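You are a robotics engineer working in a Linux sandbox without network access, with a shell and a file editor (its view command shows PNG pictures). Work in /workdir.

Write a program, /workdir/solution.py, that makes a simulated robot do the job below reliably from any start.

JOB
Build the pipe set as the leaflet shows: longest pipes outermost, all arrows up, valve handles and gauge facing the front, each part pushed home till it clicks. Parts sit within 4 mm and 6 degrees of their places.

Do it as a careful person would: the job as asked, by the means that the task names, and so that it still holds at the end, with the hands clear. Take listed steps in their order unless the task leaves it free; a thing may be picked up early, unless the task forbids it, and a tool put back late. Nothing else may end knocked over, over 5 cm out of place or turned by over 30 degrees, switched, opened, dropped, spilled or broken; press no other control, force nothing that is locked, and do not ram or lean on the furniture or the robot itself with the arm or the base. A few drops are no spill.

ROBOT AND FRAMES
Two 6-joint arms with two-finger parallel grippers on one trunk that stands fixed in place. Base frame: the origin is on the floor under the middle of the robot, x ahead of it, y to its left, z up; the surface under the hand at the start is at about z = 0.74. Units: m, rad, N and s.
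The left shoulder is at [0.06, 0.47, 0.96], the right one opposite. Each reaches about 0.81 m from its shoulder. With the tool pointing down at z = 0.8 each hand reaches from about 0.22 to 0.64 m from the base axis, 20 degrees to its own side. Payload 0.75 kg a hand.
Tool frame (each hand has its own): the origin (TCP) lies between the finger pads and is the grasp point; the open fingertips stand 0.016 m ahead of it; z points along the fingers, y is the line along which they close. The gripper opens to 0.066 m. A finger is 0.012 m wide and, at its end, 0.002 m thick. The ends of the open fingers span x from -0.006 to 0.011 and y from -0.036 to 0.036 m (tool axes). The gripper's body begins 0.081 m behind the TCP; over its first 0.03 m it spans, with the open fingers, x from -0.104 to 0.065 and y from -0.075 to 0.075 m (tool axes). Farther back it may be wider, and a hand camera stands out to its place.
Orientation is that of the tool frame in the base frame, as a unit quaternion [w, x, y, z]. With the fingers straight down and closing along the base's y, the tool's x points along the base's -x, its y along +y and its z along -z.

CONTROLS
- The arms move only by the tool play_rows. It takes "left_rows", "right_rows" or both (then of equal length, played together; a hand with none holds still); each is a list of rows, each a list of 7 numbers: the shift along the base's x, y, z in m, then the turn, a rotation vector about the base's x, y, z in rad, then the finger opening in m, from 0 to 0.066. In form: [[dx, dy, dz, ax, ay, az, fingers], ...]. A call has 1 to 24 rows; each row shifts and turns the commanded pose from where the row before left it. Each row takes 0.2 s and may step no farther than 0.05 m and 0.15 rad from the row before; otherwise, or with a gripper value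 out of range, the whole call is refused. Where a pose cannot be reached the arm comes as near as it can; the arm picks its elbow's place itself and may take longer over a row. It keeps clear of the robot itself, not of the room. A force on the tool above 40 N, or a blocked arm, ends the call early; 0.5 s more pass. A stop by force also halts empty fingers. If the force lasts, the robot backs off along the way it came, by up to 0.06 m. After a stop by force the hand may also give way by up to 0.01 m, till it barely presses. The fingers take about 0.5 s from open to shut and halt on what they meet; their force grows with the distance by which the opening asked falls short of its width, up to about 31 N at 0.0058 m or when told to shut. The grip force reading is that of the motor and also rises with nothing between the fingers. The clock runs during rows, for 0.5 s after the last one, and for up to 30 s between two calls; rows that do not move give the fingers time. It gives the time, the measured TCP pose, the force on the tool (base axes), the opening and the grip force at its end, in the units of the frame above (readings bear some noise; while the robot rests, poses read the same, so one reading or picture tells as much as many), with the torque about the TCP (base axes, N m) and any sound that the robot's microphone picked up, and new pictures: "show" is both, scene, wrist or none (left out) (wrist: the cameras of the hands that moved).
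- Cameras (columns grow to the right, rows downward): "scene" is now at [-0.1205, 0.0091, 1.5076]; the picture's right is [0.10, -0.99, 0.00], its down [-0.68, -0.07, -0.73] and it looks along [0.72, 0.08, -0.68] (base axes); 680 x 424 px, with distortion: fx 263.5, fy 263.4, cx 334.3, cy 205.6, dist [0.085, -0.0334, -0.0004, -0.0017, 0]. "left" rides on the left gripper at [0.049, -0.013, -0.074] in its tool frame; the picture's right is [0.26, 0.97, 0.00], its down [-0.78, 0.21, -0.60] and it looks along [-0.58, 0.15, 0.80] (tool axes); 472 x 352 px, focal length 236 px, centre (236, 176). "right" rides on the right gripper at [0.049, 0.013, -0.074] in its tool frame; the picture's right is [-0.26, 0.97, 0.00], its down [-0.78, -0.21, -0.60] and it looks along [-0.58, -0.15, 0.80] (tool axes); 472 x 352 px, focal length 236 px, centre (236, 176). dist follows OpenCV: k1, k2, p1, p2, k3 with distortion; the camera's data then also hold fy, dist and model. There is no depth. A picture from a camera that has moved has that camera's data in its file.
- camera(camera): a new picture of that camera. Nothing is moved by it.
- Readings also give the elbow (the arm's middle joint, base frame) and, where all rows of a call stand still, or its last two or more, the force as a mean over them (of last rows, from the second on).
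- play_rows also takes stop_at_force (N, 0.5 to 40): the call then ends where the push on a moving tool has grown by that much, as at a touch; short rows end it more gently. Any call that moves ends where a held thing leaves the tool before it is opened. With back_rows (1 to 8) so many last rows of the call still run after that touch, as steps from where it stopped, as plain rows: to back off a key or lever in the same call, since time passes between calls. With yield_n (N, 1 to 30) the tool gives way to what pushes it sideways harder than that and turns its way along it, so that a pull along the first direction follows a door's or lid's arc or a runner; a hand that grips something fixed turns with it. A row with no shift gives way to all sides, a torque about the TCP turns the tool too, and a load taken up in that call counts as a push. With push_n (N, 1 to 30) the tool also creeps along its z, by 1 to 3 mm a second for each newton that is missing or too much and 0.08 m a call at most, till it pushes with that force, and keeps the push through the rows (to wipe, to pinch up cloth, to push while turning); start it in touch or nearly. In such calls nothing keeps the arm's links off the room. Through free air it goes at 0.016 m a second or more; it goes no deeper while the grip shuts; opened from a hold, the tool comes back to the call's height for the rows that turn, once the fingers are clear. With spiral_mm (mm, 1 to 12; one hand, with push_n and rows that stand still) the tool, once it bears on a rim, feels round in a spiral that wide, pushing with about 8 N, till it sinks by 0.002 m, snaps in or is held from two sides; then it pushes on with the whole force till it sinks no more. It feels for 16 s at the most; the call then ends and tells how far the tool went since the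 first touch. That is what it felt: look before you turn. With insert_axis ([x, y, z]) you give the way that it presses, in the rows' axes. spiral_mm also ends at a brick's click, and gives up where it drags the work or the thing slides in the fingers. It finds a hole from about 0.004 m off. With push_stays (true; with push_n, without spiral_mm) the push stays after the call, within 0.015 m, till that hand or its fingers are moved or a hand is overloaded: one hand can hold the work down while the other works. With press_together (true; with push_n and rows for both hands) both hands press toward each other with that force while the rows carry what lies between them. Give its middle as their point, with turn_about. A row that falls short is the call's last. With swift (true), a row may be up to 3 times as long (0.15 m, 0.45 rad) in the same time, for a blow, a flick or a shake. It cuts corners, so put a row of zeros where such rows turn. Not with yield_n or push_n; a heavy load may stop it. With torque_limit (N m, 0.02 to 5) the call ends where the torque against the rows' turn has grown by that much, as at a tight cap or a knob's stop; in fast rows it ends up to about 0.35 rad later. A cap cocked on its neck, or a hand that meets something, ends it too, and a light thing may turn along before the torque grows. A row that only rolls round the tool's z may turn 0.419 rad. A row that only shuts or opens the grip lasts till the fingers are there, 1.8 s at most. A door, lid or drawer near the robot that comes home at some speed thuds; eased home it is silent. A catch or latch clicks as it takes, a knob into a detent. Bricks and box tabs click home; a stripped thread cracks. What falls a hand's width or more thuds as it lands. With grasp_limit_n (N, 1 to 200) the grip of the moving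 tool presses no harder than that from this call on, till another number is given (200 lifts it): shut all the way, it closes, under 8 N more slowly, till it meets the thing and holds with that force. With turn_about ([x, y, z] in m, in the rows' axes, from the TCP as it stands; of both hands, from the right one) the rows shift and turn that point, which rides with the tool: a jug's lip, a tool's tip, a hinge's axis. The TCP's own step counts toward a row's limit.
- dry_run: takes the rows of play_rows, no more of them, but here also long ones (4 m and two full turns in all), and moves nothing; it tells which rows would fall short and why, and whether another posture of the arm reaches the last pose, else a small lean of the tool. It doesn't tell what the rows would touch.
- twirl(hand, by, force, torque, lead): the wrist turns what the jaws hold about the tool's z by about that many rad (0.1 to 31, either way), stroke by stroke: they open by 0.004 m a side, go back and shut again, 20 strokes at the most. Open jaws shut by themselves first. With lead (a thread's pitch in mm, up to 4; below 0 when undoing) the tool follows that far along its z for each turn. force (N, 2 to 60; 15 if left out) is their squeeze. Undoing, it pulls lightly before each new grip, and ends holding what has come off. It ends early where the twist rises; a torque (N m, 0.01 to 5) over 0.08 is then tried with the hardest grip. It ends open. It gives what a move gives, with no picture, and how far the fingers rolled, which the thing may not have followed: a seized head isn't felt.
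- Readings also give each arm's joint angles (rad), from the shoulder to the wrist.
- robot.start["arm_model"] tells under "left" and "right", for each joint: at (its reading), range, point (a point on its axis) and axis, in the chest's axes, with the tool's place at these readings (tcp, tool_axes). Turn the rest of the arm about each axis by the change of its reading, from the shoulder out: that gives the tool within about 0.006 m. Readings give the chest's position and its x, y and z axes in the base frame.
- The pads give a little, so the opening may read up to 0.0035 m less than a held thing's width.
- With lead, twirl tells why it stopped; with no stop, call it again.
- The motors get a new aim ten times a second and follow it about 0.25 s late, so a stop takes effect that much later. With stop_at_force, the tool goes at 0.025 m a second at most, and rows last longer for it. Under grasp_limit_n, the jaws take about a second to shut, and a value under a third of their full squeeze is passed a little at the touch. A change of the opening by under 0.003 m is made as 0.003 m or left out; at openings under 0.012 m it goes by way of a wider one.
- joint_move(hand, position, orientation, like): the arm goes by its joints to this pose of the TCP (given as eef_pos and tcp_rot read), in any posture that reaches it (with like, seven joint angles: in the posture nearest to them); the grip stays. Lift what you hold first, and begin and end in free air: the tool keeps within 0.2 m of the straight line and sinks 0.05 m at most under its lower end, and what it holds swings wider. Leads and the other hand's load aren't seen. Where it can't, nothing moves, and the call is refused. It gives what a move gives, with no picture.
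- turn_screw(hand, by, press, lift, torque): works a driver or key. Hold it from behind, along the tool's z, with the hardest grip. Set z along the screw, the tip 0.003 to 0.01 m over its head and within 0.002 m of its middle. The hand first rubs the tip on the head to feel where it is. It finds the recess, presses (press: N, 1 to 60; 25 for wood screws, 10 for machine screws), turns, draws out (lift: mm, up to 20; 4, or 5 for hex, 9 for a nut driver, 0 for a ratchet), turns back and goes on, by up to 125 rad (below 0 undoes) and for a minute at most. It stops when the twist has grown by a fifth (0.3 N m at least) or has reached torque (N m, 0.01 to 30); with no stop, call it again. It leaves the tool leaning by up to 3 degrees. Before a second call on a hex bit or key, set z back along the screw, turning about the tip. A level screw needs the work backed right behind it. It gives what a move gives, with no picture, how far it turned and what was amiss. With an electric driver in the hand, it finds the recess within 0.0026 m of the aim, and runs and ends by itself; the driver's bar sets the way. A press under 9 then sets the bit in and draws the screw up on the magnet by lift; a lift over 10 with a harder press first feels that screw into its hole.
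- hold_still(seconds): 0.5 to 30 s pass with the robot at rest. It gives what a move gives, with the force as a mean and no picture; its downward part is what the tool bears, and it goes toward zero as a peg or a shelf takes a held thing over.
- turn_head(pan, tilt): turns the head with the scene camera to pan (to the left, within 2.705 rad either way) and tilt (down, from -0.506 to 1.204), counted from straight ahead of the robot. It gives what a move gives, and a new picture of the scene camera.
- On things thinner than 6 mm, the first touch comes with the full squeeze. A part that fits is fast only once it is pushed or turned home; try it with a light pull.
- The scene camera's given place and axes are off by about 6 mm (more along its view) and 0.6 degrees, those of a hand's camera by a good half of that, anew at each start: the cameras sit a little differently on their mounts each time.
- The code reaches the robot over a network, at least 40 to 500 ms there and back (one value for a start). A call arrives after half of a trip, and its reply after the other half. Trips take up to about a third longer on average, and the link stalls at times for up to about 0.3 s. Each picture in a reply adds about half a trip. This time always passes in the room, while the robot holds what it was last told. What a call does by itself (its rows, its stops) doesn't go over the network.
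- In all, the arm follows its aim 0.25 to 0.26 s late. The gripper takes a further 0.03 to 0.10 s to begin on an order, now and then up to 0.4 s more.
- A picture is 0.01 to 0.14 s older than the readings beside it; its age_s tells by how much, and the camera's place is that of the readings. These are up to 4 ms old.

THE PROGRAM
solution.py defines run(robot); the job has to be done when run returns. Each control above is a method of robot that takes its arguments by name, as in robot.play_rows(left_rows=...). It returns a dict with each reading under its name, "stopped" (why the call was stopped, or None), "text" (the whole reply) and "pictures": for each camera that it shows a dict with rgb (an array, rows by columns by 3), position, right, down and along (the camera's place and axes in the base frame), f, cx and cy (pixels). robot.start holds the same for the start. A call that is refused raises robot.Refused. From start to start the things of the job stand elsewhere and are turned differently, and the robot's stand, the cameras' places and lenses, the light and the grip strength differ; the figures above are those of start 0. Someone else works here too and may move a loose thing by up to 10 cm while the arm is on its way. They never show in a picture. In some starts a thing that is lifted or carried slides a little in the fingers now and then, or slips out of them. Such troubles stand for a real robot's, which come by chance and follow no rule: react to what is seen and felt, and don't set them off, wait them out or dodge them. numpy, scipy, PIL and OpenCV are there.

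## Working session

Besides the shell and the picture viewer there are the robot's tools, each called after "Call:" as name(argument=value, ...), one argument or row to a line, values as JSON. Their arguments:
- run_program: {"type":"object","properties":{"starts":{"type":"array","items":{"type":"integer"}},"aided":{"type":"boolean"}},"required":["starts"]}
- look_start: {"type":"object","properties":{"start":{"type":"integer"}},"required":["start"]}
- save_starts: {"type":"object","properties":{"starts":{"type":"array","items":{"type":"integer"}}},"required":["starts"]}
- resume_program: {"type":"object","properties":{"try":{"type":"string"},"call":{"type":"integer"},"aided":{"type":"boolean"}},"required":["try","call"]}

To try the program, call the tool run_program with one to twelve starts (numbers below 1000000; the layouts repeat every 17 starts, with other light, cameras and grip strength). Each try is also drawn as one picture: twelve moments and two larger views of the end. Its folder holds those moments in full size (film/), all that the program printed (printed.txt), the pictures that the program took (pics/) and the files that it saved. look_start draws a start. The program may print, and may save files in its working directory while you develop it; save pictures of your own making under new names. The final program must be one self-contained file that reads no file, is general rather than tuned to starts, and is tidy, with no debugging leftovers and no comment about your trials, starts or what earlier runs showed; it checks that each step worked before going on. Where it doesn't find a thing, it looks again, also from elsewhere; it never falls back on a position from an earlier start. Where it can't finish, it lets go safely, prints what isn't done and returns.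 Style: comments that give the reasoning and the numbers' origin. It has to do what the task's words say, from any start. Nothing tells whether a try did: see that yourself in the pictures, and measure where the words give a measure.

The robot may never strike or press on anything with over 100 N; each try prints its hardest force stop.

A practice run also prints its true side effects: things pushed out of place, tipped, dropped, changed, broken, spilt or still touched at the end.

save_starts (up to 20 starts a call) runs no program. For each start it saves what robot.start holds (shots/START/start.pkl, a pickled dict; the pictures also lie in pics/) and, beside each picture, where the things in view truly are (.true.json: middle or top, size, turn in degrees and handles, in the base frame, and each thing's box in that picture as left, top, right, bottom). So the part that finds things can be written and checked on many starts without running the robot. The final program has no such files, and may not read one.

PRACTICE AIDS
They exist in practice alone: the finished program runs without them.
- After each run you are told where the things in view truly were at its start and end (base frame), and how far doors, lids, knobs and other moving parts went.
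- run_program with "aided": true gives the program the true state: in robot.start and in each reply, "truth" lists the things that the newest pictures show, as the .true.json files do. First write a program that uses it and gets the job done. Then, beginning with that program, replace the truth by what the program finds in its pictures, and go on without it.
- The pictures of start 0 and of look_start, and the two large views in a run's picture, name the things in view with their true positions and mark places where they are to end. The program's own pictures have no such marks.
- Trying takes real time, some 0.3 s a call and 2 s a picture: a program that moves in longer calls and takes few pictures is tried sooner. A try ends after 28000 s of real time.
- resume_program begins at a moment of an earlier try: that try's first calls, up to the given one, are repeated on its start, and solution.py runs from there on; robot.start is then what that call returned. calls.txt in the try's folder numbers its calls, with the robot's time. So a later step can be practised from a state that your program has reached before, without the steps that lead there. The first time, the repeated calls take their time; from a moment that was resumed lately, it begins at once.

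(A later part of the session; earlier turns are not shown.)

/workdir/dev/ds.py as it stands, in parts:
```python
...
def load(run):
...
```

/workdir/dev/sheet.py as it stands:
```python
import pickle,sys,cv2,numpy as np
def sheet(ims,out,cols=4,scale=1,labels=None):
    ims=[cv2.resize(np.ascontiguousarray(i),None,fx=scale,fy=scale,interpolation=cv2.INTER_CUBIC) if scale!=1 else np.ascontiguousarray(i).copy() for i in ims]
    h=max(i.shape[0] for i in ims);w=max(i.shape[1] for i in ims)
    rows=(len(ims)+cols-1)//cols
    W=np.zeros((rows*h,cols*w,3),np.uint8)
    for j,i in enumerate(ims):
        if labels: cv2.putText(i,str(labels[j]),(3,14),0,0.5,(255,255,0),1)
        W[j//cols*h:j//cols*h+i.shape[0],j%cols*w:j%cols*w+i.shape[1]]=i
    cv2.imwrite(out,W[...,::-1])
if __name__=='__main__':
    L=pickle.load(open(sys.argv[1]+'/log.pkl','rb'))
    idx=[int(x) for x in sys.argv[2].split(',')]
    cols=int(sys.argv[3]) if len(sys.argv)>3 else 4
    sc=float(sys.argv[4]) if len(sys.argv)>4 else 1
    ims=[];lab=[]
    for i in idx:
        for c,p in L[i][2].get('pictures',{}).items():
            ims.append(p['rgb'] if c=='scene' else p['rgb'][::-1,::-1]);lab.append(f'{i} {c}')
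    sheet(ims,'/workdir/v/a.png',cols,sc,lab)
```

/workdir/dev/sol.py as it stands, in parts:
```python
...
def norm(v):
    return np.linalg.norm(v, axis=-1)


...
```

```bash
cd /workdir; cat dev/s/p5_fit.py dev/s/p6_find.py
```

```text
# ----------------------------------------------------------------------------------------------
# Things, and fitting their poses to the edges in pictures.
# ----------------------------------------------------------------------------------------------

@dataclass(eq=False)
class Thing:
    name: str
    shape: Shape
    key: int = WOOD           # the colour by which it is looked for
    front: bool = False       # whether its turn about its own z matters
    flat: bool = False        # whether it always lies flat on the table
    local: np.ndarray = None  # the pose in the parent's frame; None while it is not known
    parent: object = None     # the arm that holds it or the thing that it sits in; None: the base

    @property
    def middle(self):
        return self.shape.centre if self.shape else 0.4 * X

    def frame(self, view=None):
        """The parent's pose, now or when that picture was taken."""
        if isinstance(self.parent, Arm):
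            return view.tools[self.parent] if view else self.parent.T
        return self.parent.pose(view) if self.parent else np.eye(4)

    def pose(self, view=None):
        return self.frame(view) @ self.local

    def centre(self, view=None):
        return apply(self.pose(view), self.middle)

    def lineage(self):
        return [self] + (self.parent.lineage() if isinstance(self.parent, Thing) else [])

    def attach(self, parent, T=None):
        """Give it another parent, where it is or at the pose T."""
        T = self.pose() if T is None else T
        self.parent = parent
        self.local = inv(self.frame()) @ T


def outline(view, wanted, scene, gap=3):
    """Where the edges of the wanted things should show, about gap pixels apart.

    Gives their points, pixels and normals in the picture, the materials behind and before the
    normals, and the index of their thing in wanted. The rest of the scene may hide them.
    """
    found = [np.zeros((0, 7))]
    for k, thing in enumerate(wanted):
        T, centre = thing.pose(view), thing.centre(view)
        step = gap * norm(centre - view.eye) / view.f
        if angle_between(centre - view.eye, view.T[:3, 2]) < 0.9 + thing.shape.radius / norm(centre - view.eye):
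            points, tangents = map(np.vstack, zip(*(s.edges(apply(inv(T), view.eye), step) for s in thing.shape.solids)))
            found.append(np.c_[apply(T, points), tangents @ T[:3, :3].T, np.full(len(points), k)])
    found = np.vstack(found)
    found = found[view.inside(view.project(found[:, :3]), 3)]
    points, owner, pixels = found[:, :3], found[:, 6].astype(int), view.project(found[:, :3])
    normals = unit(view.project(points + 1e-4 * found[:, 3:6]) - pixels) @ [[0, 1], [-1, 0]]
    # Two rays to each side tell whether this is an edge between two fields of some width.
    solids = [(t.shape.solids, t.pose(view)) for t in [*wanted, *(t for t in scene if t not in wanted)]]
    beside = np.concatenate([pixels + shift * normals for shift in (-0.2, 0.2, -1.2, 1.2)])
    hits = [x.reshape(4, -1) for x in cast(view.eye, view.rays(beside), solids + view.robot)]
    flip = hits[0][1] < hits[0][0]
    normals[flip] *= -1
    depth, material, which = (np.where(flip, x[[1, 0, 3, 2]], x) for x in hits)
    distance, drop = norm(points - view.eye), depth[1] - depth[0]
    good = ((abs(depth[0] - distance) < 2 * MM + 0.012 * distance) & ((material[0] != material[1]) | (drop > 6 * MM))
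            & ((which[0] == owner) | (which[1] == owner) & (drop < 2 * MM)) & (material[:2] == material[2:]).all(0))
    return points[good], pixels[good], normals[good], material[0, good], material[1, good], owner[good]


def edges_near(view, pixels, normals, inner, outer, reach):
    """The three best edges along each normal: how far off each is, and how well it suits (0 to 1)."""
    steps = np.arange(-reach - 2, reach + 3)
    at, image = pixels[:, None] + steps[:, None] * normals[:, None], view.rgb.astype(np.float32)
    tangents = normals[:, None, ::-1] * [1, -1]
    left, mid, right = (cv2.remap(image, (at + k * tangents).astype(np.float32), None, cv2.INTER_LINEAR,
                                  borderMode=cv2.BORDER_REPLICATE) for k in (-1, 0, 1))
    colour = (left + mid + right) / 3
    slope, aslant = norm(colour[:, 2:] - colour[:, :-2]), norm(left - right)[:, 1:-1]
    before, here, after = slope[:, :-2], slope[:, 1:-1], slope[:, 2:]
    offset = steps[2:-2] + 0.5 * (before - after) / np.minimum(before - 2 * here + after, -1e-3)
    strength = np.maximum(here - aslant[:, 1:-1], 0) ** 2 * ((here > before) & (here >= after))
    # The colours should go over from the one material to the other.
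    seen = view.arm.palette.likeness(colour)
    lead = (np.take_along_axis(seen, inner[:, None, None], 2) - np.take_along_axis(seen, outer[:, None, None], 2))[..., 0]
    change = np.clip((lead[:, :-4] + lead[:, 1:-3] - lead[:, 3:-1] - lead[:, 4:]) / 3, 0, 1)
    suits = strength / (strength + 15 ** 2) * np.where(inner[:, None] == outer[:, None], 0.15, 0.04 + change)
    best = np.argsort(-suits, 1)[:, :3]
    return np.take_along_axis(offset, best, 1), np.take_along_axis(suits, best, 1)


def leave(shift, turn):
    """How far off a pose may be, in mm and degrees: one number for all axes, or one for each."""
    return np.r_[np.ones(3) * shift * MM, np.ones(3) * turn * DEG]


VIEW_SLACK = leave(0.5, 0.1)  # what is left of a camera's error after calibration


def fit(views, free, scene, reach=8, slack=None, known=None):
    """Move the free things ({thing: leave, in the parent's axes}) till their edges match the views.

    Each camera may shift by its slack ({view: leave}). Given what is known of the arms' errors,
    those are corrected as well, and known is updated. Returns for each thing that moves the
    number of edge points that were found where they should be, and the number that should show.
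    """
    wanted, arms = [t for t in scene if any(a in free for a in t.lineage())], sorted(views[0].stood, key=lambda a: a.side)
    first = {t: 6 * k for k, t in enumerate(free)}
    own, errors = 6 * len(free), 24 * (known is not None)
    total, tally = np.zeros(own + errors), {}
    for reach in (reach, 4) if reach > 4 else (reach,):
        seen = []
        for view in views:
            points, pixels, normals, inner, outer, owner = outline(view, wanted, scene)
            if not len(points):
                continue
            # How far an edge moves along its normal when its point moves.
            p = (points - view.eye) @ view.T[:3, :3]
            pull = np.c_[normals, -(normals * p[:, :2]).sum(1) / p[:, 2]] * view.f / p[:, 2:] @ view.T[:3, :3].T
            camera = -np.c_[pull, np.cross(points - view.eye, pull)]
            camera[np.array([t.parent is view.arm for t in wanted])[owner]] = 0  # what it holds moves with it
            J = np.zeros((len(points), own + errors))
            for k, thing in enumerate(wanted):
                for mover in (a for a in thing.lineage() if a in free):
                    i, R = owner == k, mover.frame(view)[:3, :3]
                    J[i, first[mover]:first[mover] + 6] = np.c_[
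                        pull[i] @ R, np.cross(points[i] - mover.centre(view), pull[i]) @ R] * free[mover]
            if errors:
                J[:, own:] = camera @ error_response(arms, view)
            seen.append((J, camera * (slack or {}).get(view, VIEW_SLACK), owner, inner != outer,
                         *edges_near(view, pixels, normals, inner, outer, reach)))
        prior = np.eye(own + errors)
        if errors:
            prior[own:, own:] = known
        step, shifts, tally = np.zeros(own + errors), np.zeros((len(seen), 6)), np.zeros((len(wanted), 2))
        for blur in [*np.geomspace(reach / 1.5, 0.7, 9), 0.7, 0.7]:
            H, g, backs = prior.copy(), -prior @ total, []
            tally[:] = 0
            for (J, C, owner, clear, offset, suits), shift in zip(seen, shifts):
                miss = offset - (J @ step + C @ shift)[:, None]
                share = suits * np.exp(-0.5 * (miss / blur) ** 2)
                share /= share.sum(1, keepdims=True) + 0.06
                # Neighbouring points err alike, so each counts as if it were good to two blurs only.
                weight, target = share.sum(1) / (2 * blur) ** 2, (share * offset).sum(1) / (2 * blur) ** 2
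                # The camera's own shift is eliminated here and worked out again below.
                loose, link = np.linalg.inv((C.T * weight) @ C + np.eye(6)), (C.T * weight) @ J
                H += (J.T * weight) @ J - link.T @ loose @ link
                g += J.T @ target - link.T @ loose @ C.T @ target
                backs.append((loose, link, C.T @ target))
                np.add.at(tally, owner, np.c_[share.sum(1) * clear, clear])
            step = np.linalg.solve(H, g)
            shifts = [loose @ (target - link @ step) for loose, link, target in backs]
        total += step
        for thing, k in first.items():
            thing.local = moved(thing.local, step[k:k + 6] * free[thing], apply(thing.local, thing.middle))
        if errors:
            correct(arms, views, step[own:])
    if errors:
        known[:] = np.linalg.inv(np.linalg.inv(H)[own:, own:])
    return dict(zip(wanted, tally))
# ----------------------------------------------------------------------------------------------
# Finding things. A guess at a pose is rated by how much better the colours in the pictures are
# explained with the thing there than without it.
# ----------------------------------------------------------------------------------------------

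# How often a material (row) looks like another (column): tapes and labels bear white signs, white
# turns grey in the shade, and a bore shows the material of its wall.
LOOKS_LIKE = np.eye(OTHER + 1, dtype=np.float32) + 0.02
LOOKS_LIKE[[RED, BLUE, WHITE, GREY, COPPER], [WHITE, WHITE, GREY, WHITE, WOOD]] = 0.15
LOOKS_LIKE[[GREY, WHITE, YELLOW], ROBOT] = 0.15, 0.06, 0.1
LOOKS_LIKE[BORE, TABLE + 1:] = 0.5


class Evidence:
    """Pictures at half size, with the depth and the fitness of the known scene in each pixel."""

    def __init__(self, views, table, scene):
        self.views, self.table = views, table
        self.seen, self.fitness, self.depth, self.shown = [], [], [], []
        for view in views:
            likeness = view.arm.palette.likeness(view.blocks(2))
            fitness = np.log(likeness @ LOOKS_LIKE.T)
            rays = view.rays(view.grid(2))
            depth = (table.local[:3, 3] - view.eye) @ table.local[:3, 2] / np.minimum(rays @ table.local[:3, 2], -1e-3)
            depth[view.robot_mask()[::2, ::2]] = 0
            # Walls, the floor and the leaflet make wide fields that are not table; nothing there needs explaining.
            seen = likeness.argmax(-1).astype(np.uint8)
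            wide = (int(0.04 * view.f / max(view.eye[2] - TABLE_Z - 0.1, 0.06)),) * 2
            strange, bare = (cv2.blur((m & (depth > 0)).astype(np.float32), wide)
                             for m in (~np.isin(seen, (TABLE, WOOD)), seen == TABLE))
            backdrop = cv2.dilate(((strange > 0.7) & (bare < 0.04)).astype(np.uint8), np.ones(wide)) > 0
            fitness[..., OTHER] = fitness[..., TABLE:OTHER].max(-1)
            self.seen.append(seen)
            self.fitness.append(fitness.astype(np.float16))
            self.depth.append(depth.astype(np.float32))
            self.shown.append(np.where(backdrop, OTHER, TABLE).astype(np.uint8))
        for thing in scene:
            self.add(thing)

    def add(self, thing):
        for view, depth, shown in zip(self.views, self.depth, self.shown):
            T = thing.pose(view)
            corners = view.project(apply(T, thing.shape.points[::7])) / 2
            (left, top), (right, bottom) = np.clip([corners.min(0) - 3, corners.max(0) + 4], 0, 999).astype(int)
            window = np.s_[top:bottom, left:right]
            rays = view.rays(view.grid(2)[window])
            far, material, _ = cast(view.eye, rays.reshape(-1, 3), [(thing.shape.solids, T)])
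            nearer = far.reshape(rays.shape[:2]) < np.minimum(depth[window], 5)
            depth[window][nearer], shown[window][nearer] = far[nearer.ravel()], material[nearer.ravel()]

    def look_up(self, k, points):
        """Row and column of points in picture k, and whether nothing known hides them there."""
        view = self.views[k]
        pixels = view.project(points)
        column, row = np.moveaxis(np.clip((pixels + 0.5) // 2, 0, view.size // 2 - 1).astype(int), -1, 0)
        return (row, column), view.inside(pixels) & (norm(points - view.eye) < self.depth[k][row, column] + 2 * MM)

    def spots(self, colour, radius):
        """Places where the pictures agree on that colour and no known thing has it."""
        odd = [(seen == colour) & (depth > 0) & (shown != OTHER)
               & (cv2.dilate((shown == colour).astype(np.uint8), np.ones((5, 5))) == 0)
               for seen, depth, shown in zip(self.seen, self.depth, self.shown)]
        heights, points = TABLE_Z + np.arange(0, 0.13, 0.005), []
        for view, mask in zip(self.views, odd):
            pixels = view.grid(2)[cv2.medianBlur(mask.astype(np.uint8), 3) > 0]
            rays = view.rays(pixels[RNG.permutation(thinned(np.c_[pixels, 0 * pixels[:, 0]], radius / 3e-3))[:150]])
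            points.append(view.eye + rays[:, None] * ((heights - view.eye[2]) / np.minimum(rays[:, 2:], -1e-3))[..., None])
        points = np.vstack(points)
        votes = -9.0 * ((abs(points[..., 0] - 0.42) > 0.35) | (abs(points[..., 1]) > 0.66))
        for k, mask in enumerate(odd):
            at, visible = self.look_up(k, points)
            votes += visible * (mask[at] - 2 * (self.seen[k][at] == TABLE) - ((self.seen[k][at] == WOOD) & (colour != WOOD)))
        good = votes.max(1) >= 2
        points, votes, spots = points[good, votes.argmax(1)[good]], votes.max(1)[good], []
        near, free = norm(points[:, None] - points) < radius, np.ones(len(points), bool)
        while free.any() and len(spots) < 16:
            group = near[((near @ (votes * free)) * free).argmax()] & free
            spots.append(np.average(points[group], 0, votes[group]))
            free &= ~group & (norm(points - spots[-1]) > 1.3 * radius)
        return spots

    def best_views(self, spot):
        """The nearest pictures that show the spot and what is around it."""
        around = spot + 0.02 * np.vstack([X, Y, -X, -Y, Z, 0.3 * Z])
        worth = np.array([self.look_up(k, around)[1].mean() / norm(spot - v.eye) for k, v in enumerate(self.views)])
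        return np.argsort(-worth)[:np.clip(np.count_nonzero(worth), 1, 7)]

    def rate(self, shape, poses, pictures, count=100):
        """The gain for each pose, summed over the shape's surface in mm^2, in a typical picture."""
        some = np.linspace(0, len(shape.points) - 1, count).astype(int)
        points, materials = apply(poses, shape.points[some]), shape.materials[some]
        normals, gain = shape.normals[some] @ np.swapaxes(poses[:, :3, :3], 1, 2), 0
        for k in pictures:
            at, visible = self.look_up(k, points)
            facing = np.maximum((unit(self.views[k].eye - points) * normals).sum(-1), 0) * visible
            gain += (facing * (self.fitness[k][(*at, materials)] - self.fitness[k][(*at, self.shown[k][at])])).sum(1)
        # Things neither sink into the table nor hover; that tells long pipes from short ones in the stand.
        lowest = apply(inv(self.table.local), points.reshape(-1, 3))[:, 2].reshape(-1, count).min(1)
        likely = np.interp(lowest, np.array([-15, -5, 18, 26]) * MM, [0.3, 1, 1, 0.5])
        return gain * likely / (len(pictures) + 1) / count * shape.area

    def climb(self, thing, T, pictures):
        """Improve a guess by random steps that get smaller."""
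        freedom = leave([30, 30, 0], [0, 0, 15]) if thing.flat else leave(4, 7)
        for size in np.geomspace(1, 0.15, 12 if thing.flat else 6):
            steps = np.vstack([np.zeros(6), RNG.normal(size=(40, 6)) * freedom * size])
            poses = moved(T, steps, apply(T, thing.shape.centre))
            T = poses[self.rate(thing.shape, poses, pictures, 300 if thing.flat else 100).argmax()]
        return T

    def guesses(self, thing, spots):
        """The best poses that put the thing's key colour on one of the spots, with their pictures."""
        shape, found = thing.shape, []
        key = shape.points[shape.materials == thing.key].mean(0)
        turns = spin(2, spread(2 * np.pi, 15 * DEG))
        rolls = turns[::3] if thing.front else np.eye(3)[None]
        lying = (turns[:, None] @ spin(0, np.pi / 2) @ rolls).reshape(-1, 3, 3)
        for (spot, pictures), R in itertools.product(spots, (turns[:12], turns[12:]) if thing.flat else (rolls, lying)):
            poses = pose(spot - R @ key, R)
            if thing.flat:
                poses[:, 2, 3] = 0
                poses = self.table.local @ poses
            gains = self.rate(shape, poses, pictures)
            found.append((gains.max(), poses[gains.argmax()], pictures))
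        found.sort(key=lambda guess: -guess[0])
        return [(thing, self.climb(thing, T, pictures), pictures) for _, T, pictures in found[:6]]


def busyness(views, thing, T, scene):
    """How much the brightness changes along the thing's z where its signs should be, if at pose T."""
    points, changes = apply(T, thing.shape.signs), [np.zeros((0, 2))]
    for view in views:
        near = cast(view.eye, unit(points - view.eye), [(thing.shape.solids, T)] + view.robot
                    + [(t.shape.solids, t.pose(view)) for t in scene if t is not thing])[0]
        facing = (unit(view.eye - points) * (thing.shape.sign_normals @ T[:3, :3].T)).sum(1)
        good = (abs(near - norm(points - view.eye)) < MM) & (facing > 0.5) & view.inside(view.project(points), 3)
        if good.any():
            above, below = (cv2.remap(view.rgb.astype(np.float32), view.project(points[None, good] + step * T[:3, 2])
                                      .astype(np.float32), None, cv2.INTER_LINEAR)[0].sum(1) for step in (MM, -MM))
            changes.append(np.c_[abs(above - below) / (above + below + 30), (facing / near)[good] ** 4])
    change, weight = np.vstack(changes).T
    return change @ weight / weight.sum() if len(weight) > 10 else None


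def turn_right_way(views, thing, scene):
    """Some parts have the same outline both ways round; their arrows or their dial tell which it is."""
    if thing.shape.signs is not None:
        this, other = (busyness(views, thing, T, scene) for T in (thing.pose(), thing.pose() @ thing.shape.flip))
        # A dial that lies face down is not seen at all, and then the plain back has to tell.
        if (other or PLAIN) > (this or PLAIN):
            thing.local = thing.local @ thing.shape.flip
        return this, other


PLAIN = 0.03


def find(views, table, scene, missing):
    """Look for the missing things, best guess first; each that is found explains its pixels."""
    evidence, found = Evidence(views, table, scene), {}
    for flat in (True, True, False, False, False):
        sought = {t: (t.key, 0.09 if flat else 0.017) for t in missing if t.flat == flat and t not in found}
        spots = {kind: [(s, evidence.best_views(s)) for s in evidence.spots(*kind)] for kind in set(sought.values())}
        guesses = [guess for t, kind in sought.items() for guess in evidence.guesses(t, spots[kind])]
        while guesses:
            gains = [evidence.rate(t.shape, T[None], pictures, 400)[0] / t.shape.area for t, T, pictures in guesses]
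            best = np.argmax([g * t.shape.area for g, (t, _, _) in zip(gains, guesses)])
            thing, T, _ = guesses.pop(best)
            if gains[best] < 0.08:
                continue
            thing.attach(table, T)
            known = [*scene, *found, thing]
            for reach in (12, 5) if flat else (6,):
                hits, count = fit(views, {thing: leave([8, 8, 0], [0, 0, 3]) if flat else leave(4, 8)}, known, reach)[thing]
            if hits > 0.45 * count + 5:
                found[thing] = (gains[best], hits / (count + 1), *(turn_right_way(views, thing, known) or ()))
                evidence.add(thing)
                guesses = [guess for guess in guesses if guess[0] is not thing]
            else:
                thing.local = None
    return found
```

```bash
cd /workdir; cat dev/s/p7_space.py dev/s/p8_world.py; cat dev/ds.py dev/t7.py dev/t8.py dev/build.py dev/rec.py
```

```text
# ----------------------------------------------------------------------------------------------
# Keeping clear. Obstacles are points on surfaces; the arm that moves is a set of balls.
# ----------------------------------------------------------------------------------------------

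PLATFORM_X, PLATFORM_Z = 0.16, 0.84  # the front and the top of the robot's own stand
LINK_RADIUS, BODY_MARGIN, ROUTE_ROOM = 0.04, 4 * MM, 25 * MM
HAND_SKIN, FINGER_SKIN, LINK_SKIN = (s.points[thinned(s.points, gap * MM)] for s, gap in (
    (Shape(HAND_SOLIDS), 8), (Shape(FINGERS[1]), 3), (Shape(LINK), 15)))


def hand_skin(opening):
    finger = FINGER_SKIN + Y * opening / 2
    return np.vstack([HAND_SKIN, finger, finger * [1, -1, 1]])


def arm_skin(side, q, opening):
    links = [apply(T, LINK_SKIN) for _, T in robot_solids(side, q, opening)[3:]]
    return np.vstack([apply(tool_pose(side, q), hand_skin(opening)), *links])


def hand_balls(T, opening):
    """The balls of the hand's body and of its fingers, each as (centres, radii), for a stack of poses."""
    finger = FINGER_BALLS[:, :3] + np.reshape(opening, (-1, 1, 1)) * Y / 2
    return [(apply(T, BODY_BALLS[:, :3]), BODY_BALLS[:, 3] + BODY_MARGIN),
            (apply(T, np.concatenate([finger, finger * [1, -1, 1]], 1)), np.tile(FINGER_BALLS[:, 3], 2))]


def tree_of(points):
    return cKDTree(points, leafsize=32, balanced_tree=False)


def room_among(tree, groups, room):
    """Cut down room, one number for each pose, to the gap between its balls and the tree's points."""
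    room = room + np.zeros(len(groups[0][0]))
    for centres, radii in groups:
        left = room > -5 * MM  # those that are hopeless already need no more work
        if left.any():
            gaps = tree.query(centres[left], distance_upper_bound=np.max(radii) + room.max())[0] - radii
            room[left] = np.minimum(room[left], gaps.min(1))
    return room


def strange_obstacles(views, table, scene):
    """Points on whatever else stands behind and beside the work: the leaflet, walls, other kits.

    They stand where the pictures show neither table nor a known thing, and reach as high as
    no picture sees past them.
    """
    evidence, step = Evidence(views, table, scene), 0.015
    cells = np.mgrid[0.2:0.95:step, -0.85:0.85:step, TABLE_Z + 0.004:1.15:step].transpose(1, 2, 3, 0)
    clear, strange = np.zeros((2, *cells.shape[:3]), bool)
    for k, (seen, shown) in enumerate(zip(evidence.seen, evidence.shown)):
        at, visible = evidence.look_up(k, cells)
        bare = cv2.erode(((seen == TABLE) | (seen == shown) & (shown == WOOD)).astype(np.uint8), np.ones((2, 2))) > 0
        clear |= visible & bare[at]
        strange |= visible & ~bare[at] & np.isin(shown[at], (TABLE, OTHER))
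    # Near the robot, what is not table is the floor beyond its edge.
    outskirts = (cells[..., 0, 0] > 0.45) | (abs(cells[..., 0, 1]) > 0.57) & (cells[..., 0, 0] > 0.29)
    ground = cv2.morphologyEx((strange[..., 0] & ~clear[..., 0] & outskirts).astype(np.uint8), cv2.MORPH_OPEN, np.ones((3, 3)))
    solid = np.logical_and.accumulate(~clear, 2) & (cv2.dilate(ground, np.ones((2, 2)))[..., None] > 0)
    return cells[solid & ~binary_erosion(solid, border_value=1)]


class Space:
    """All that one arm has to keep clear of."""

    def __init__(self, arm, points, table):
        self.arm, self.tree, self.table = arm, tree_of(points), table

    def room(self, Q, opening, load=None, enough=12 * MM):
        """The least gap round the arm, and round the points of its load (tool axes), in each posture."""
        joints, _, T = chain(self.arm.side, Q)
        links = np.concatenate([np.linspace(joints[:, k], joints[:, k + 1], 7, axis=1)[:, 1:] for k in (1, 2)], 1)
        groups = [*hand_balls(T, opening), (links, LINK_RADIUS)]
        if load is not None:
            groups.append((apply(T, load), 2 * MM))
        # The hand can fold back onto its own arm; the last stretch of the forearm is meant to be near it.
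        body, radii = groups[0]
        room = np.minimum(enough, (norm(body[:, ::3, None] - links[:, None, :-2]) - radii[::3, None]).min((1, 2)))
        for centres, radii in groups:
            height = (centres - self.table[:3, 3]) @ self.table[:3, 2]
            platform = np.maximum(centres[..., 0] - PLATFORM_X, centres[..., 2] - PLATFORM_Z)
            room = np.minimum(room, (np.minimum(height, platform) - radii).min(1))
        return room_among(self.tree, groups, room)

    def route(self, goal, opening, load=None):
        """Postures from here to the goal, such that straight joint moves between them are clear.

        The shortest way through random waypoints is checked leg by leg, and legs that fail are struck off.
        """
        side, ends = self.arm.side, np.array([self.arm.q, goal])
        T, end_room = tool_pose(side, ends), self.room(ends, opening, load, ROUTE_ROOM)

        def clear(Q):
            # Near both ends the room may be as tight as it is there.
            away = np.array([norm(apply(tool_pose(side, Q), HAND_CORNERS) - apply(end, HAND_CORNERS)).max(1) for end in T])
            needed = np.minimum((end_room[:, None] - 1.5 * MM + 0.12 * away).min(0), ROUTE_ROOM - 1e-6)
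            return self.room(Q, opening, load, ROUTE_ROOM) >= needed

        near = T[RNG.integers(2, size=150)]
        ways = [Z, -near[:, :3, 2], unit(SHOULDER[side] - near[:, :3, 3])]
        near[:, :3, 3] += sum(way * RNG.uniform(0, 0.45, (150, 1)) ** 2 for way in ways)
        nodes = joints_for(side, near)
        nodes[90:, 3:] = ends[0, 3:] + RNG.uniform(size=(60, 3)) * (ends[1, 3:] - ends[0, 3:])
        nodes = nodes[leeway(nodes) > 0]
        nodes = np.vstack([ends, nodes[clear(nodes)]])
        lengths = norm((nodes[:, None] - nodes) * JOINT_LEVERS) + 0.03
        passed = set()
        for _ in range(400):
            before = dijkstra(lengths, indices=1, return_predecessors=True)[1]
            if before[0] < 0:
                break
            way = [0]
            while way[-1] != 1:
                way.append(before[way[-1]])
            for a, b in set(zip(way, way[1:])) - passed:
                if not clear(np.linspace(nodes[a], nodes[b], int(lengths[a, b] / 0.012) + 2)).all():
                    lengths[a, b] = lengths[b, a] = 0
                    break
                passed.add((a, b))
            else:
                return nodes[way]
        raise Trouble("there is no clear way for the %s arm" % side)


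HAND_CORNERS = np.array([(0, 0, 16), (-120, 0, -120), (0, 75, -80), (0, -75, -80)]) * MM
JOINT_LEVERS = np.array([0.6, 0.6, 0.45, 0.2, 0.2, 0.13])  # about how far the hand moves for a radian of each joint
# ----------------------------------------------------------------------------------------------
# The scene, and moving and looking about in it.
# ----------------------------------------------------------------------------------------------

# Poses of the left tool (x, y, z, azimuth, pitch) that show all of its half of the table and
# exercise every joint for the calibration; the right arm mirrors them, half a round later.
SURVEY = [(0.45, 0.21, 1.03, 0, 20), (0.40, 0.12, 1.02, -50, -10), (0.33, 0.09, 0.99, -20, -15),
          (0.38, 0.05, 1.03, 30, -15), (0.30, 0.12, 0.95, -15, 15), (0.34, 0.26, 1.02, -10, -15),
          (0.29, 0.30, 0.95, 20, 15), (0.29, 0.48, 0.95, -35, 15), (0.30, 0.51, 1.03, -100, -15),
          (0.41, 0.47, 1.03, -100, -15), (0.40, 0.44, 1.02, -60, -15), (0.41, 0.31, 1.02, 20, -15)]
HOME = (0.33, 0.37, 1.04, -25, 15)
RESTING = leave([3, 3, 0], [0, 0, 1])


def posture(arm, x, y, z, azimuth, pitch):
    mirror = 1 if arm.side == "left" else -1
    return joints_for(arm.side, pose((x, mirror * y, z), tool_axes(mirror * azimuth * DEG, pitch * DEG)))


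class World(Rig):
    def __init__(self, robot, things):
        super().__init__(robot)
        self.things, self.table = things, Thing("table", None, local=pose(Z * TABLE_Z))
        self.strange = np.zeros((0, 3))

    @property
    def scene(self):
        return [t for t in self.things if all(a.local is not None for a in t.lineage())]

    def space(self, arm, without=(), other_at=None):
        """What the arm has to keep clear of. With other_at=False the other arm is left out."""
        other = self.other(arm)
        points = [apply(t.pose(), t.shape.points) for t in self.scene if t is not arm.held and t not in without]
        if other_at is not False:
            points.append(arm_skin(other.side, other.q if other_at is None else other_at, other.width))
        return Space(arm, np.vstack([self.strange, *points]), self.table.local)

    def go(self, arm, goal, opening=None):
        """Take a clear way to that posture; empty fingers go to the opening first."""
        load = None
        if arm.held:
            points = apply(arm.held.local, arm.held.shape.points)
            load = points[thinned(points, 8 * MM)]
        elif opening is not None:
            arm.opening = float(opening)
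        way = self.space(arm).route(goal, max(arm.width, arm.opening), load)
        self.follow({arm: np.vstack([paced(arm.side, np.linspace(a, b, 20)) for a, b in zip(way, way[1:])])})

    def park(self, arm):
        if norm(arm.q - posture(arm, *HOME)) > 0.1:
            self.go(arm, posture(arm, *HOME))

    def viewpoint(self, arm, points, distance, liking):
        """A posture from which the arm's camera sees the points, and the share that it sees.

        liking(directions to the camera) rates the sides to look from, from 0 to 1.
        """
        n, middle, camera = 3000, points.mean(0), arm.camera()
        R = tool_axes(RNG.uniform(-np.pi, np.pi, n), RNG.uniform(-0.5, 1.6, n)) @ spin(2, RNG.normal(0, 0.35, n))
        # The picture is clear in its middle, between the fingers, and on the side away from them.
        rays = unit(np.c_[RNG.normal(0, 0.1, n), RNG.uniform(-0.4, 0, n), np.ones(n)])
        reach = distance * RNG.uniform(1, 1.9, n)
        T = pose(middle - (R @ apply(camera, rays * reach[:, None])[..., None])[..., 0], R)
        Q, eyes = joints_for(arm.side, T), apply(T, camera[:3, 3])
        worth = (liking(unit(eyes - middle)) * distance / reach * (leeway(Q) > 0.05)
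                 * np.exp(-0.5 * norm((Q - arm.q) * JOINT_LEVERS)))
        order = np.argsort(-worth)[:np.clip(np.count_nonzero(worth), 1, 300)]
        order = order[(self.space(arm).room(Q[order], WIDE, enough=0.02) > 0.015) & (worth[order] > 0)][:25]
        if not len(order):
            return None, 0
        other = self.other(arm)
        solids = [(t.shape.solids, t.pose()) for t in self.scene] + robot_solids(other.side, other.q, other.width)
        seen = np.array([np.mean(cast(eyes[k], unit(points - eyes[k]), solids + robot_solids(arm.side, Q[k], WIDE))[0]
                                 > norm(points - eyes[k]) - 0.02) for k in order])
        best = np.argmax(worth[order] * seen ** 3)
        return Q[order[best]], seen[best]

    def survey(self):
        """Look over the bare table with both hands at once."""
        views = []
        for k in range(len(SURVEY)):
            goals = {arm: posture(arm, *SURVEY[k - lag]) for arm, lag in zip(self.arms, (0, len(SURVEY) // 2))}
            if k:
                self.follow({arm: paced(arm.side, np.linspace(arm.q, q, 20)) for arm, q in goals.items()})
            else:
                for arm in reversed(self.arms):
                    self.jump(arm, goals[arm])
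            views += self.pictures(*self.arms)
        return views

    def take_in(self, views):
        """Calibrate the arms and find everything."""
        known = calibrate(self.arms, views)
        find(views, self.table, [], [t for t in self.things if t.flat])
        fit(views, {self.table: leave([0, 0, 3], [0.3, 0.3, 0]), **{t: RESTING for t in self.scene}}, self.scene, 6, known=known)
        found = find(views, self.table, self.scene, [t for t in self.things if t.local is None])
        fit(views, {self.table: leave([0, 0, 2], [0.2, 0.2, 0]), **{t: RESTING if t.flat else leave(2, 2) for t in self.scene}},
            self.scene, 4, known=known)
        self.strange = strange_obstacles(views, self.table, self.scene)
        return found
"""Development: load a log into Views."""
import sys; sys.path.insert(0,'/workdir/dev')
import pickle, numpy as np, cv2
import sol
from sol import *
from sheet import sheet
np.set_printoptions(precision=3,suppress=True,linewidth=200)
class Fake:
    class Refused(Exception): pass
    def __init__(s,start): s.start=start
def load(run):
    L=pickle.load(open(f'/workdir/runs/{run}/log.pkl','rb'))
    rig=Rig(Fake(L[0][2]));V=[];truth={}
    for n,k,r in L:
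        if 'left_eef_pos' in r: rig.note(r)
        for c,p in (r.get('pictures') or {}).items():
            if c!='scene' and n!='start':
                a=rig.arms[c=='right'];v=View(p,a,rig.other(a));v.truth=r.get('truth');V.append(v)
    return rig,V,L
RUNS={k:('013' if k<2 else '014' if k<10 else '015')+f'_start{k}' for k in range(17)}
def showerr(rig):
    for a in rig.arms: print('  ',a.side[0],'dq',np.degrees(a.errors[:6]),'mount',a.errors[6:9]*1000,np.degrees(a.errors[9:]))
def sifted(k):
    rig,V,L=load(RUNS[k]);E,H=pickle.load(open(f'/workdir/dev/cache/sift{k}.pkl','rb'))
    for a,e in zip(rig.arms,E): a.errors=e
    for v in V: v.place()
    return rig,V,H
def truths(V):
    tr={}
    for v in V:
        for t in v.truth or []: tr[t['name']+str(t['centre'])]=t
    return list(tr.values())
def overlay(v,scene,wanted=None,scale=2,box=None,gap=2,flip=True):
    P,u,n,a,b,o=outline(v,wanted or scene,scene,gap)
    im=cv2.resize(v.rgb,None,fx=scale,fy=scale,interpolation=cv2.INTER_CUBIC)
    for x in (u+.5)*scale-.5: im[int(round(x[1])),int(round(x[0]))]=(255,0,255);im[int(round(x[1])),int(round(x[0]))+1]=(255,0,255)
    if box is not None:
        c,r=box;c=np.round((v.project(c)+.5)*scale).astype(int);r=int(r*scale)
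        im=np.pad(im,((1000,1000),(1000,1000),(0,0)))[c[1]+1000-r:c[1]+1000+r,c[0]+1000-r:c[0]+1000+r]
    return im[::-1,::-1] if flip else im
COL=np.array([(0,110,0),(230,150,40),(255,255,255),(130,50,10),(255,0,0),(0,0,255),(255,255,0),(130,130,170),(0,0,0),(90,0,90),(255,150,200)])
def classes(v): return (v.arm.palette.likeness(v.rgb.astype(np.float32))@COL).astype(np.uint8)[::-1,::-1]
def rectify(v,T,x,z,y=0,k=6):
    """Picture resampled on the plane y=const of frame T; x,z ranges in mm."""
    X_,Z_=np.meshgrid(np.arange(x[0],x[1],1/k),np.arange(z[1],z[0],-1/k))
    P=apply(T,np.stack([X_,0*X_+y,Z_],-1).reshape(-1,3)*MM);u=v.project(P).reshape(*X_.shape,2).astype(np.float32)
    return cv2.remap(v.rgb,u,None,cv2.INTER_CUBIC)
def ticks(im,x,z,k=6,step=10):
    im=np.ascontiguousarray(im)
    for a in range(-200,200,step):
        if x[0]<=a<x[1]: c=int((a-x[0])*k);im[::4,c]=(0,255,255);cv2.putText(im,str(a),(c+1,im.shape[0]-3),0,.35,(0,255,255))
        if z[0]<a<=z[1]: r=int((z[1]-a)*k);im[r,::4]=(0,255,255);cv2.putText(im,str(a),(1,r-1),0,.35,(0,255,255))
    return im
def world(k,things):
    L=pickle.load(open(f'/workdir/runs/{RUNS[k]}/log.pkl','rb'))
    w=World(Fake(L[0][2]),things);V=[]
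    for n,kw,r in L[1:]:
        if 'left_eef_pos' in r: w.note(r)
        for c,p in (r.get('pictures') or {}).items():
            a=w.arms[c=='right'];v=View(p,a,w.other(a));v.truth=r.get('truth');V.append(v)
    return w,V
def topview(w,k=500):
    im=np.zeros((int(.85*k),int(1.7*k),3),np.uint8)+40
    px=lambda P:(np.clip(((.95-P[:,0])*k).astype(int),0,im.shape[0]-1),np.clip(((.85-P[:,1])*k).astype(int),0,im.shape[1]-1))
    P=w.strange[np.argsort(w.strange[:,2])]
    for p in P:
        r,c=px(p[None]);cv2.circle(im,(int(c[0]),int(r[0])),3,[int(x) for x in cv2.applyColorMap(np.uint8([[(p[2]-.74)*600]]),cv2.COLORMAP_JET)[0,0,::-1]],-1)
    for t in w.scene:
        P=apply(t.pose(),t.shape.points);o=np.argsort(P[:,2]);r,c=px(P[o])
        for a in (0,-1): im[r+a,c]=im[r+a,c-1]=COL[t.shape.materials[o]]
    return im
from t2 import *
acc=pickle.load(open('cache/acc.pkl','rb'))
def mk(r):
    v=View.__new__(View);v.rgb,v.T,v.f,v.middle=r[5:];return v
def best(names,az,wt=1,n=1):
    R=[r for nm in names for r in acc[nm]]
    return sorted(R,key=lambda r:r[1]/np.cos(r[2])*(1+wt*(abs(r[3])-az)**2))[:n]
ims=[];k=5
def add(r,yaw,y,x=(-30,30),z=(-3,108)):
    ims.append(ticks(rectify(mk(r),r[4]@pose(R=spin(2,yaw)),x,z,y,k),x,z,k));print(len(ims),r[0],round(r[1],2),np.degrees([r[2],r[3]]))
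VV=['red service valve','blue service valve']
for r in best(VV,0,2,2): add(r,0,-24)
for r in best(VV,1.57,3,2): add(r,np.sign(r[3])*np.pi/2,0)
for r in best(['check valve'],0,0,2): add(r,r[3],-11.4)
for r in best(['push-on gauge'],0,2,2): add(r,0,-15)
for r in best(['push-on gauge'],0,0,1): add(r,r[3],-8)
for r in best(['push-on gauge'],1.57,3,2): add(r,np.sign(r[3])*np.pi/2,0)
for r in best(['red collet cover'],0,0,1): add(r,r[3],-14.5)
sheet(ims,'/workdir/v/a.png',6,1)
from ds import *
import time
def make():
    P=lambda L,*a:Shape(pipe_solids(L,*a),0,((-9,9),(-9,9),(L-39.5,L-33)) if L<90 else None)
    return [Thing('riser board',Shape(board_solids()),WOOD,True,True),Thing('stand',Shape(pipe_stand_solids()),WOOD,True,True),Thing('pegs',Shape(peg_board_solids()),WOOD,True,True),
    Thing('red taped copper pipe',P(94,COPPER,RED),RED),Thing('blue taped copper pipe',P(82,COPPER,BLUE),BLUE),Thing('long copper pipe',P(118,COPPER,RED),RED),Thing('long plastic pipe',P(118,WHITE,BLUE),BLUE),
    Thing('red taped plastic pipe',P(82,WHITE,RED),RED),Thing('blue taped plastic pipe',P(94,WHITE,BLUE),BLUE),
    *[Thing(n+' collet cover',Shape(cover_solids(c)),c) for n,c in (('red',RED),('blue',BLUE))*2],
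    *[Thing(n+' service valve',Shape(valve_solids(c)),c,True) for n,c in (('red',RED),('blue',BLUE))],
    Thing('check valve',Shape(check_valve_solids(),0,((-13,13),(-13,13),(42,49))),YELLOW),Thing('push-on gauge',Shape(gauge_solids(),2,((-15,15),(-14,-12),(62,92))),YELLOW,True),Thing('grey blanking plug',Shape(plug_solids()),GREY),Thing('test link',Shape(bridge_solids()),RED,True)]
if __name__=='__main__':
  for k in map(int,sys.argv[1:]):
    rig,V,H=sifted(k);S=make();table=Thing('table',None,local=pose([0,0,.74]));t=time.process_time()
    F=find(V,table,[],S);tr=truths(V);print('start',k,round(time.process_time()-t),'s')
    b=[t for t in tr if 'board' in t['name']][0];A=pose([*b['centre'][:2],.74],spin(2,b['yaw']*DEG))@inv(S[0].pose())
    for s in S:
        if s not in F: print('  MISSING',s.name);continue
        T=A@s.pose();c=apply(T,s.shape.centre);cand=[t for t in tr if t['name']==s.name];e='';tilt=np.degrees(np.arccos(T[2,2]));bad=False
        if cand:
            t=min(cand,key=lambda t:norm(c-t['centre']));d=(c-t['centre'])*1000;e=f"{d.round(0)} tilt {tilt:.0f}/{t['tilt']}";bad=norm(d)>9 or abs(tilt-t['tilt'])>6
            if s.front or t['tilt']>30:
                y=np.degrees(np.arctan2(T[1,0],T[0,0]));e+=f" yaw {y:.0f}/{t['yaw']}"
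        if bad or len(sys.argv)==2 or F[s][1]<.55: print(f'  {"BAD" if bad else "   "} {s.name:24s}',np.round([x or 0 for x in F[s]],3),e)
    pickle.dump([s.pose() if s in F else None for s in S],open(f'cache/found{k}.pkl','wb'))
import glob,sys
parts=sorted(glob.glob('/workdir/dev/s/p*.py'))
src='\n\n'.join(open(p).read().rstrip('\n')+'\n' for p in parts)
open('/workdir/dev/sol.py','w').write(src)
if len(sys.argv)>1 and sys.argv[1]=='final': open('/workdir/solution.py','w').write(src)
print(len(src.split('\n')),'lines')
"""Development only: a recording proxy for the robot."""
import pickle
class Rec:
    def __init__(s,robot): s._r=robot;s.start=robot.start;s.Refused=robot.Refused;s.log=[('start',{},robot.start)]
    def __getattr__(s,n):
        f=getattr(s._r,n)
        def g(**k):
            r=f(**k);s.log.append((n,k,r));return r
        return g
    def save(s,n='log.pkl'): pickle.dump(s.log,open(n,'wb'))
```

```bash
cd /workdir; cat solution.py; cat > dev/t11.py <<'E'
from ds import *
C=pickle.load(open('/workdir/runs/016_start0/close.pkl','rb'))
ims=[]
for n,T,rgb,cT,f,m in C:
    print(n,np.round(norm(cT[:3,3]-T[:3,3]),3))
    im=np.ascontiguousarray(rgb[::-1,::-1]);cv2.putText(im,n,(5,15),0,.5,(255,255,0));ims.append(im)
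sheet(ims,'/workdir/v/a.png',4,1)
E
cd dev && python3 t11.py
```

```text
import sys; sys.path.insert(0,'/workdir/dev')
from t8 import *
from rec import Rec
def run(robot):
    robot=Rec(robot);w=World(robot,make());out=[]
    try:
        w.take_in(w.survey());L,R=w.arms
        for a in w.arms: w.park(a)
        N={t.name:t for t in w.scene}
        for name,arm,azs in (('red service valve',R,(0,-90,90)),('push-on gauge',R,(0,-80,-45)),('test link',R,(0,90,180)),('blue collet cover',R,(0,)),('check valve',R,(0,)),('grey blanking plug',L,(0,90,180)),('red collet cover',L,(0,90))):
            if name not in N: continue
            t=N[name];w.park(w.other(arm))
            if 'cover' in name: t=min([x for x in w.scene if x.name==name],key=lambda x:norm(x.centre()-SHOULDER[arm.side]))
            for az in azs:
                d0=spin(2,az*DEG)@-X
                if name in('red service valve','push-on gauge'): d0=t.pose()[:3,:3]@spin(2,az*DEG)@-Y
                el=.9 if 'link' in name or 'check' in name else .15
                d0=unit(d0+el*Z)
                q,s=w.viewpoint(arm,apply(t.pose(),t.shape.points[::30]),.10,lambda d:np.exp(-(angle_between(d,d0)/.35)**2))
                if q is None: continue
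                try: w.go(arm,q,WIDE)
                except Trouble as e: print(name,e);continue
                v,=w.pictures(arm);r=fit([v],{t:leave(1,1)},w.scene,5)[t];print(name,az,r.round(),round(norm(v.eye-t.centre()),3),(twist_between(arm.T,tool_pose(arm.side,q))*1000).round(1))
                out.append((name,t.pose(),v.rgb,v.T,v.f,v.middle))
        for a in w.arms: w.park(a)
        pickle.dump(out,open('close.pkl','wb'))
        w.go(L,posture(L,.33,.06,.98,-70,70),.03);w.go(R,posture(R,.33,.06,.95,-70,80),.03)
        V=w.pictures(L,R);print([(twist_between(v.arm.mount,v.mount)*1000).round(1) for v in V])
        print(robot.dry_run(left_rows=[[0,-.01,0,0,0,0,.03]]*16)['text'][:600])
        print(robot.dry_run(left_rows=[[0,0,-.03,0,0,0,.03]]+[[0,-.01,0,0,0,0,.03]]*16)['text'][:600])
        for a in w.arms: w.park(a)
        for x in (.2,.16,.12):
            print(x,robot.dry_run(left_rows=[[*twist_between(L.T,pose([x,.15,.95],tool_axes(-1.2,0))),.03]]+[[0,0,-.01,0,0,0,.03]]*20)['text'][:400])
        print(robot.dry_run(left_rows=[[*twist_between(L.T,pose([.33,.38,.8],tool_axes(0,0))),.03]]+[[-.01,0,0,0,0,0,.03]]*20)['text'][:400])
    finally: robot.save()
red service valve 0.138
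red service valve 0.166
red service valve 0.204
push-on gauge 0.218
push-on gauge 0.182
push-on gauge 0.16
test link 0.139
test link 0.128
test link 0.123
blue collet cover 0.131
check valve 0.189
grey blanking plug 0.161
grey blanking plug 0.125
grey blanking plug 0.199
red collet cover 0.191
red collet cover 0.136
```

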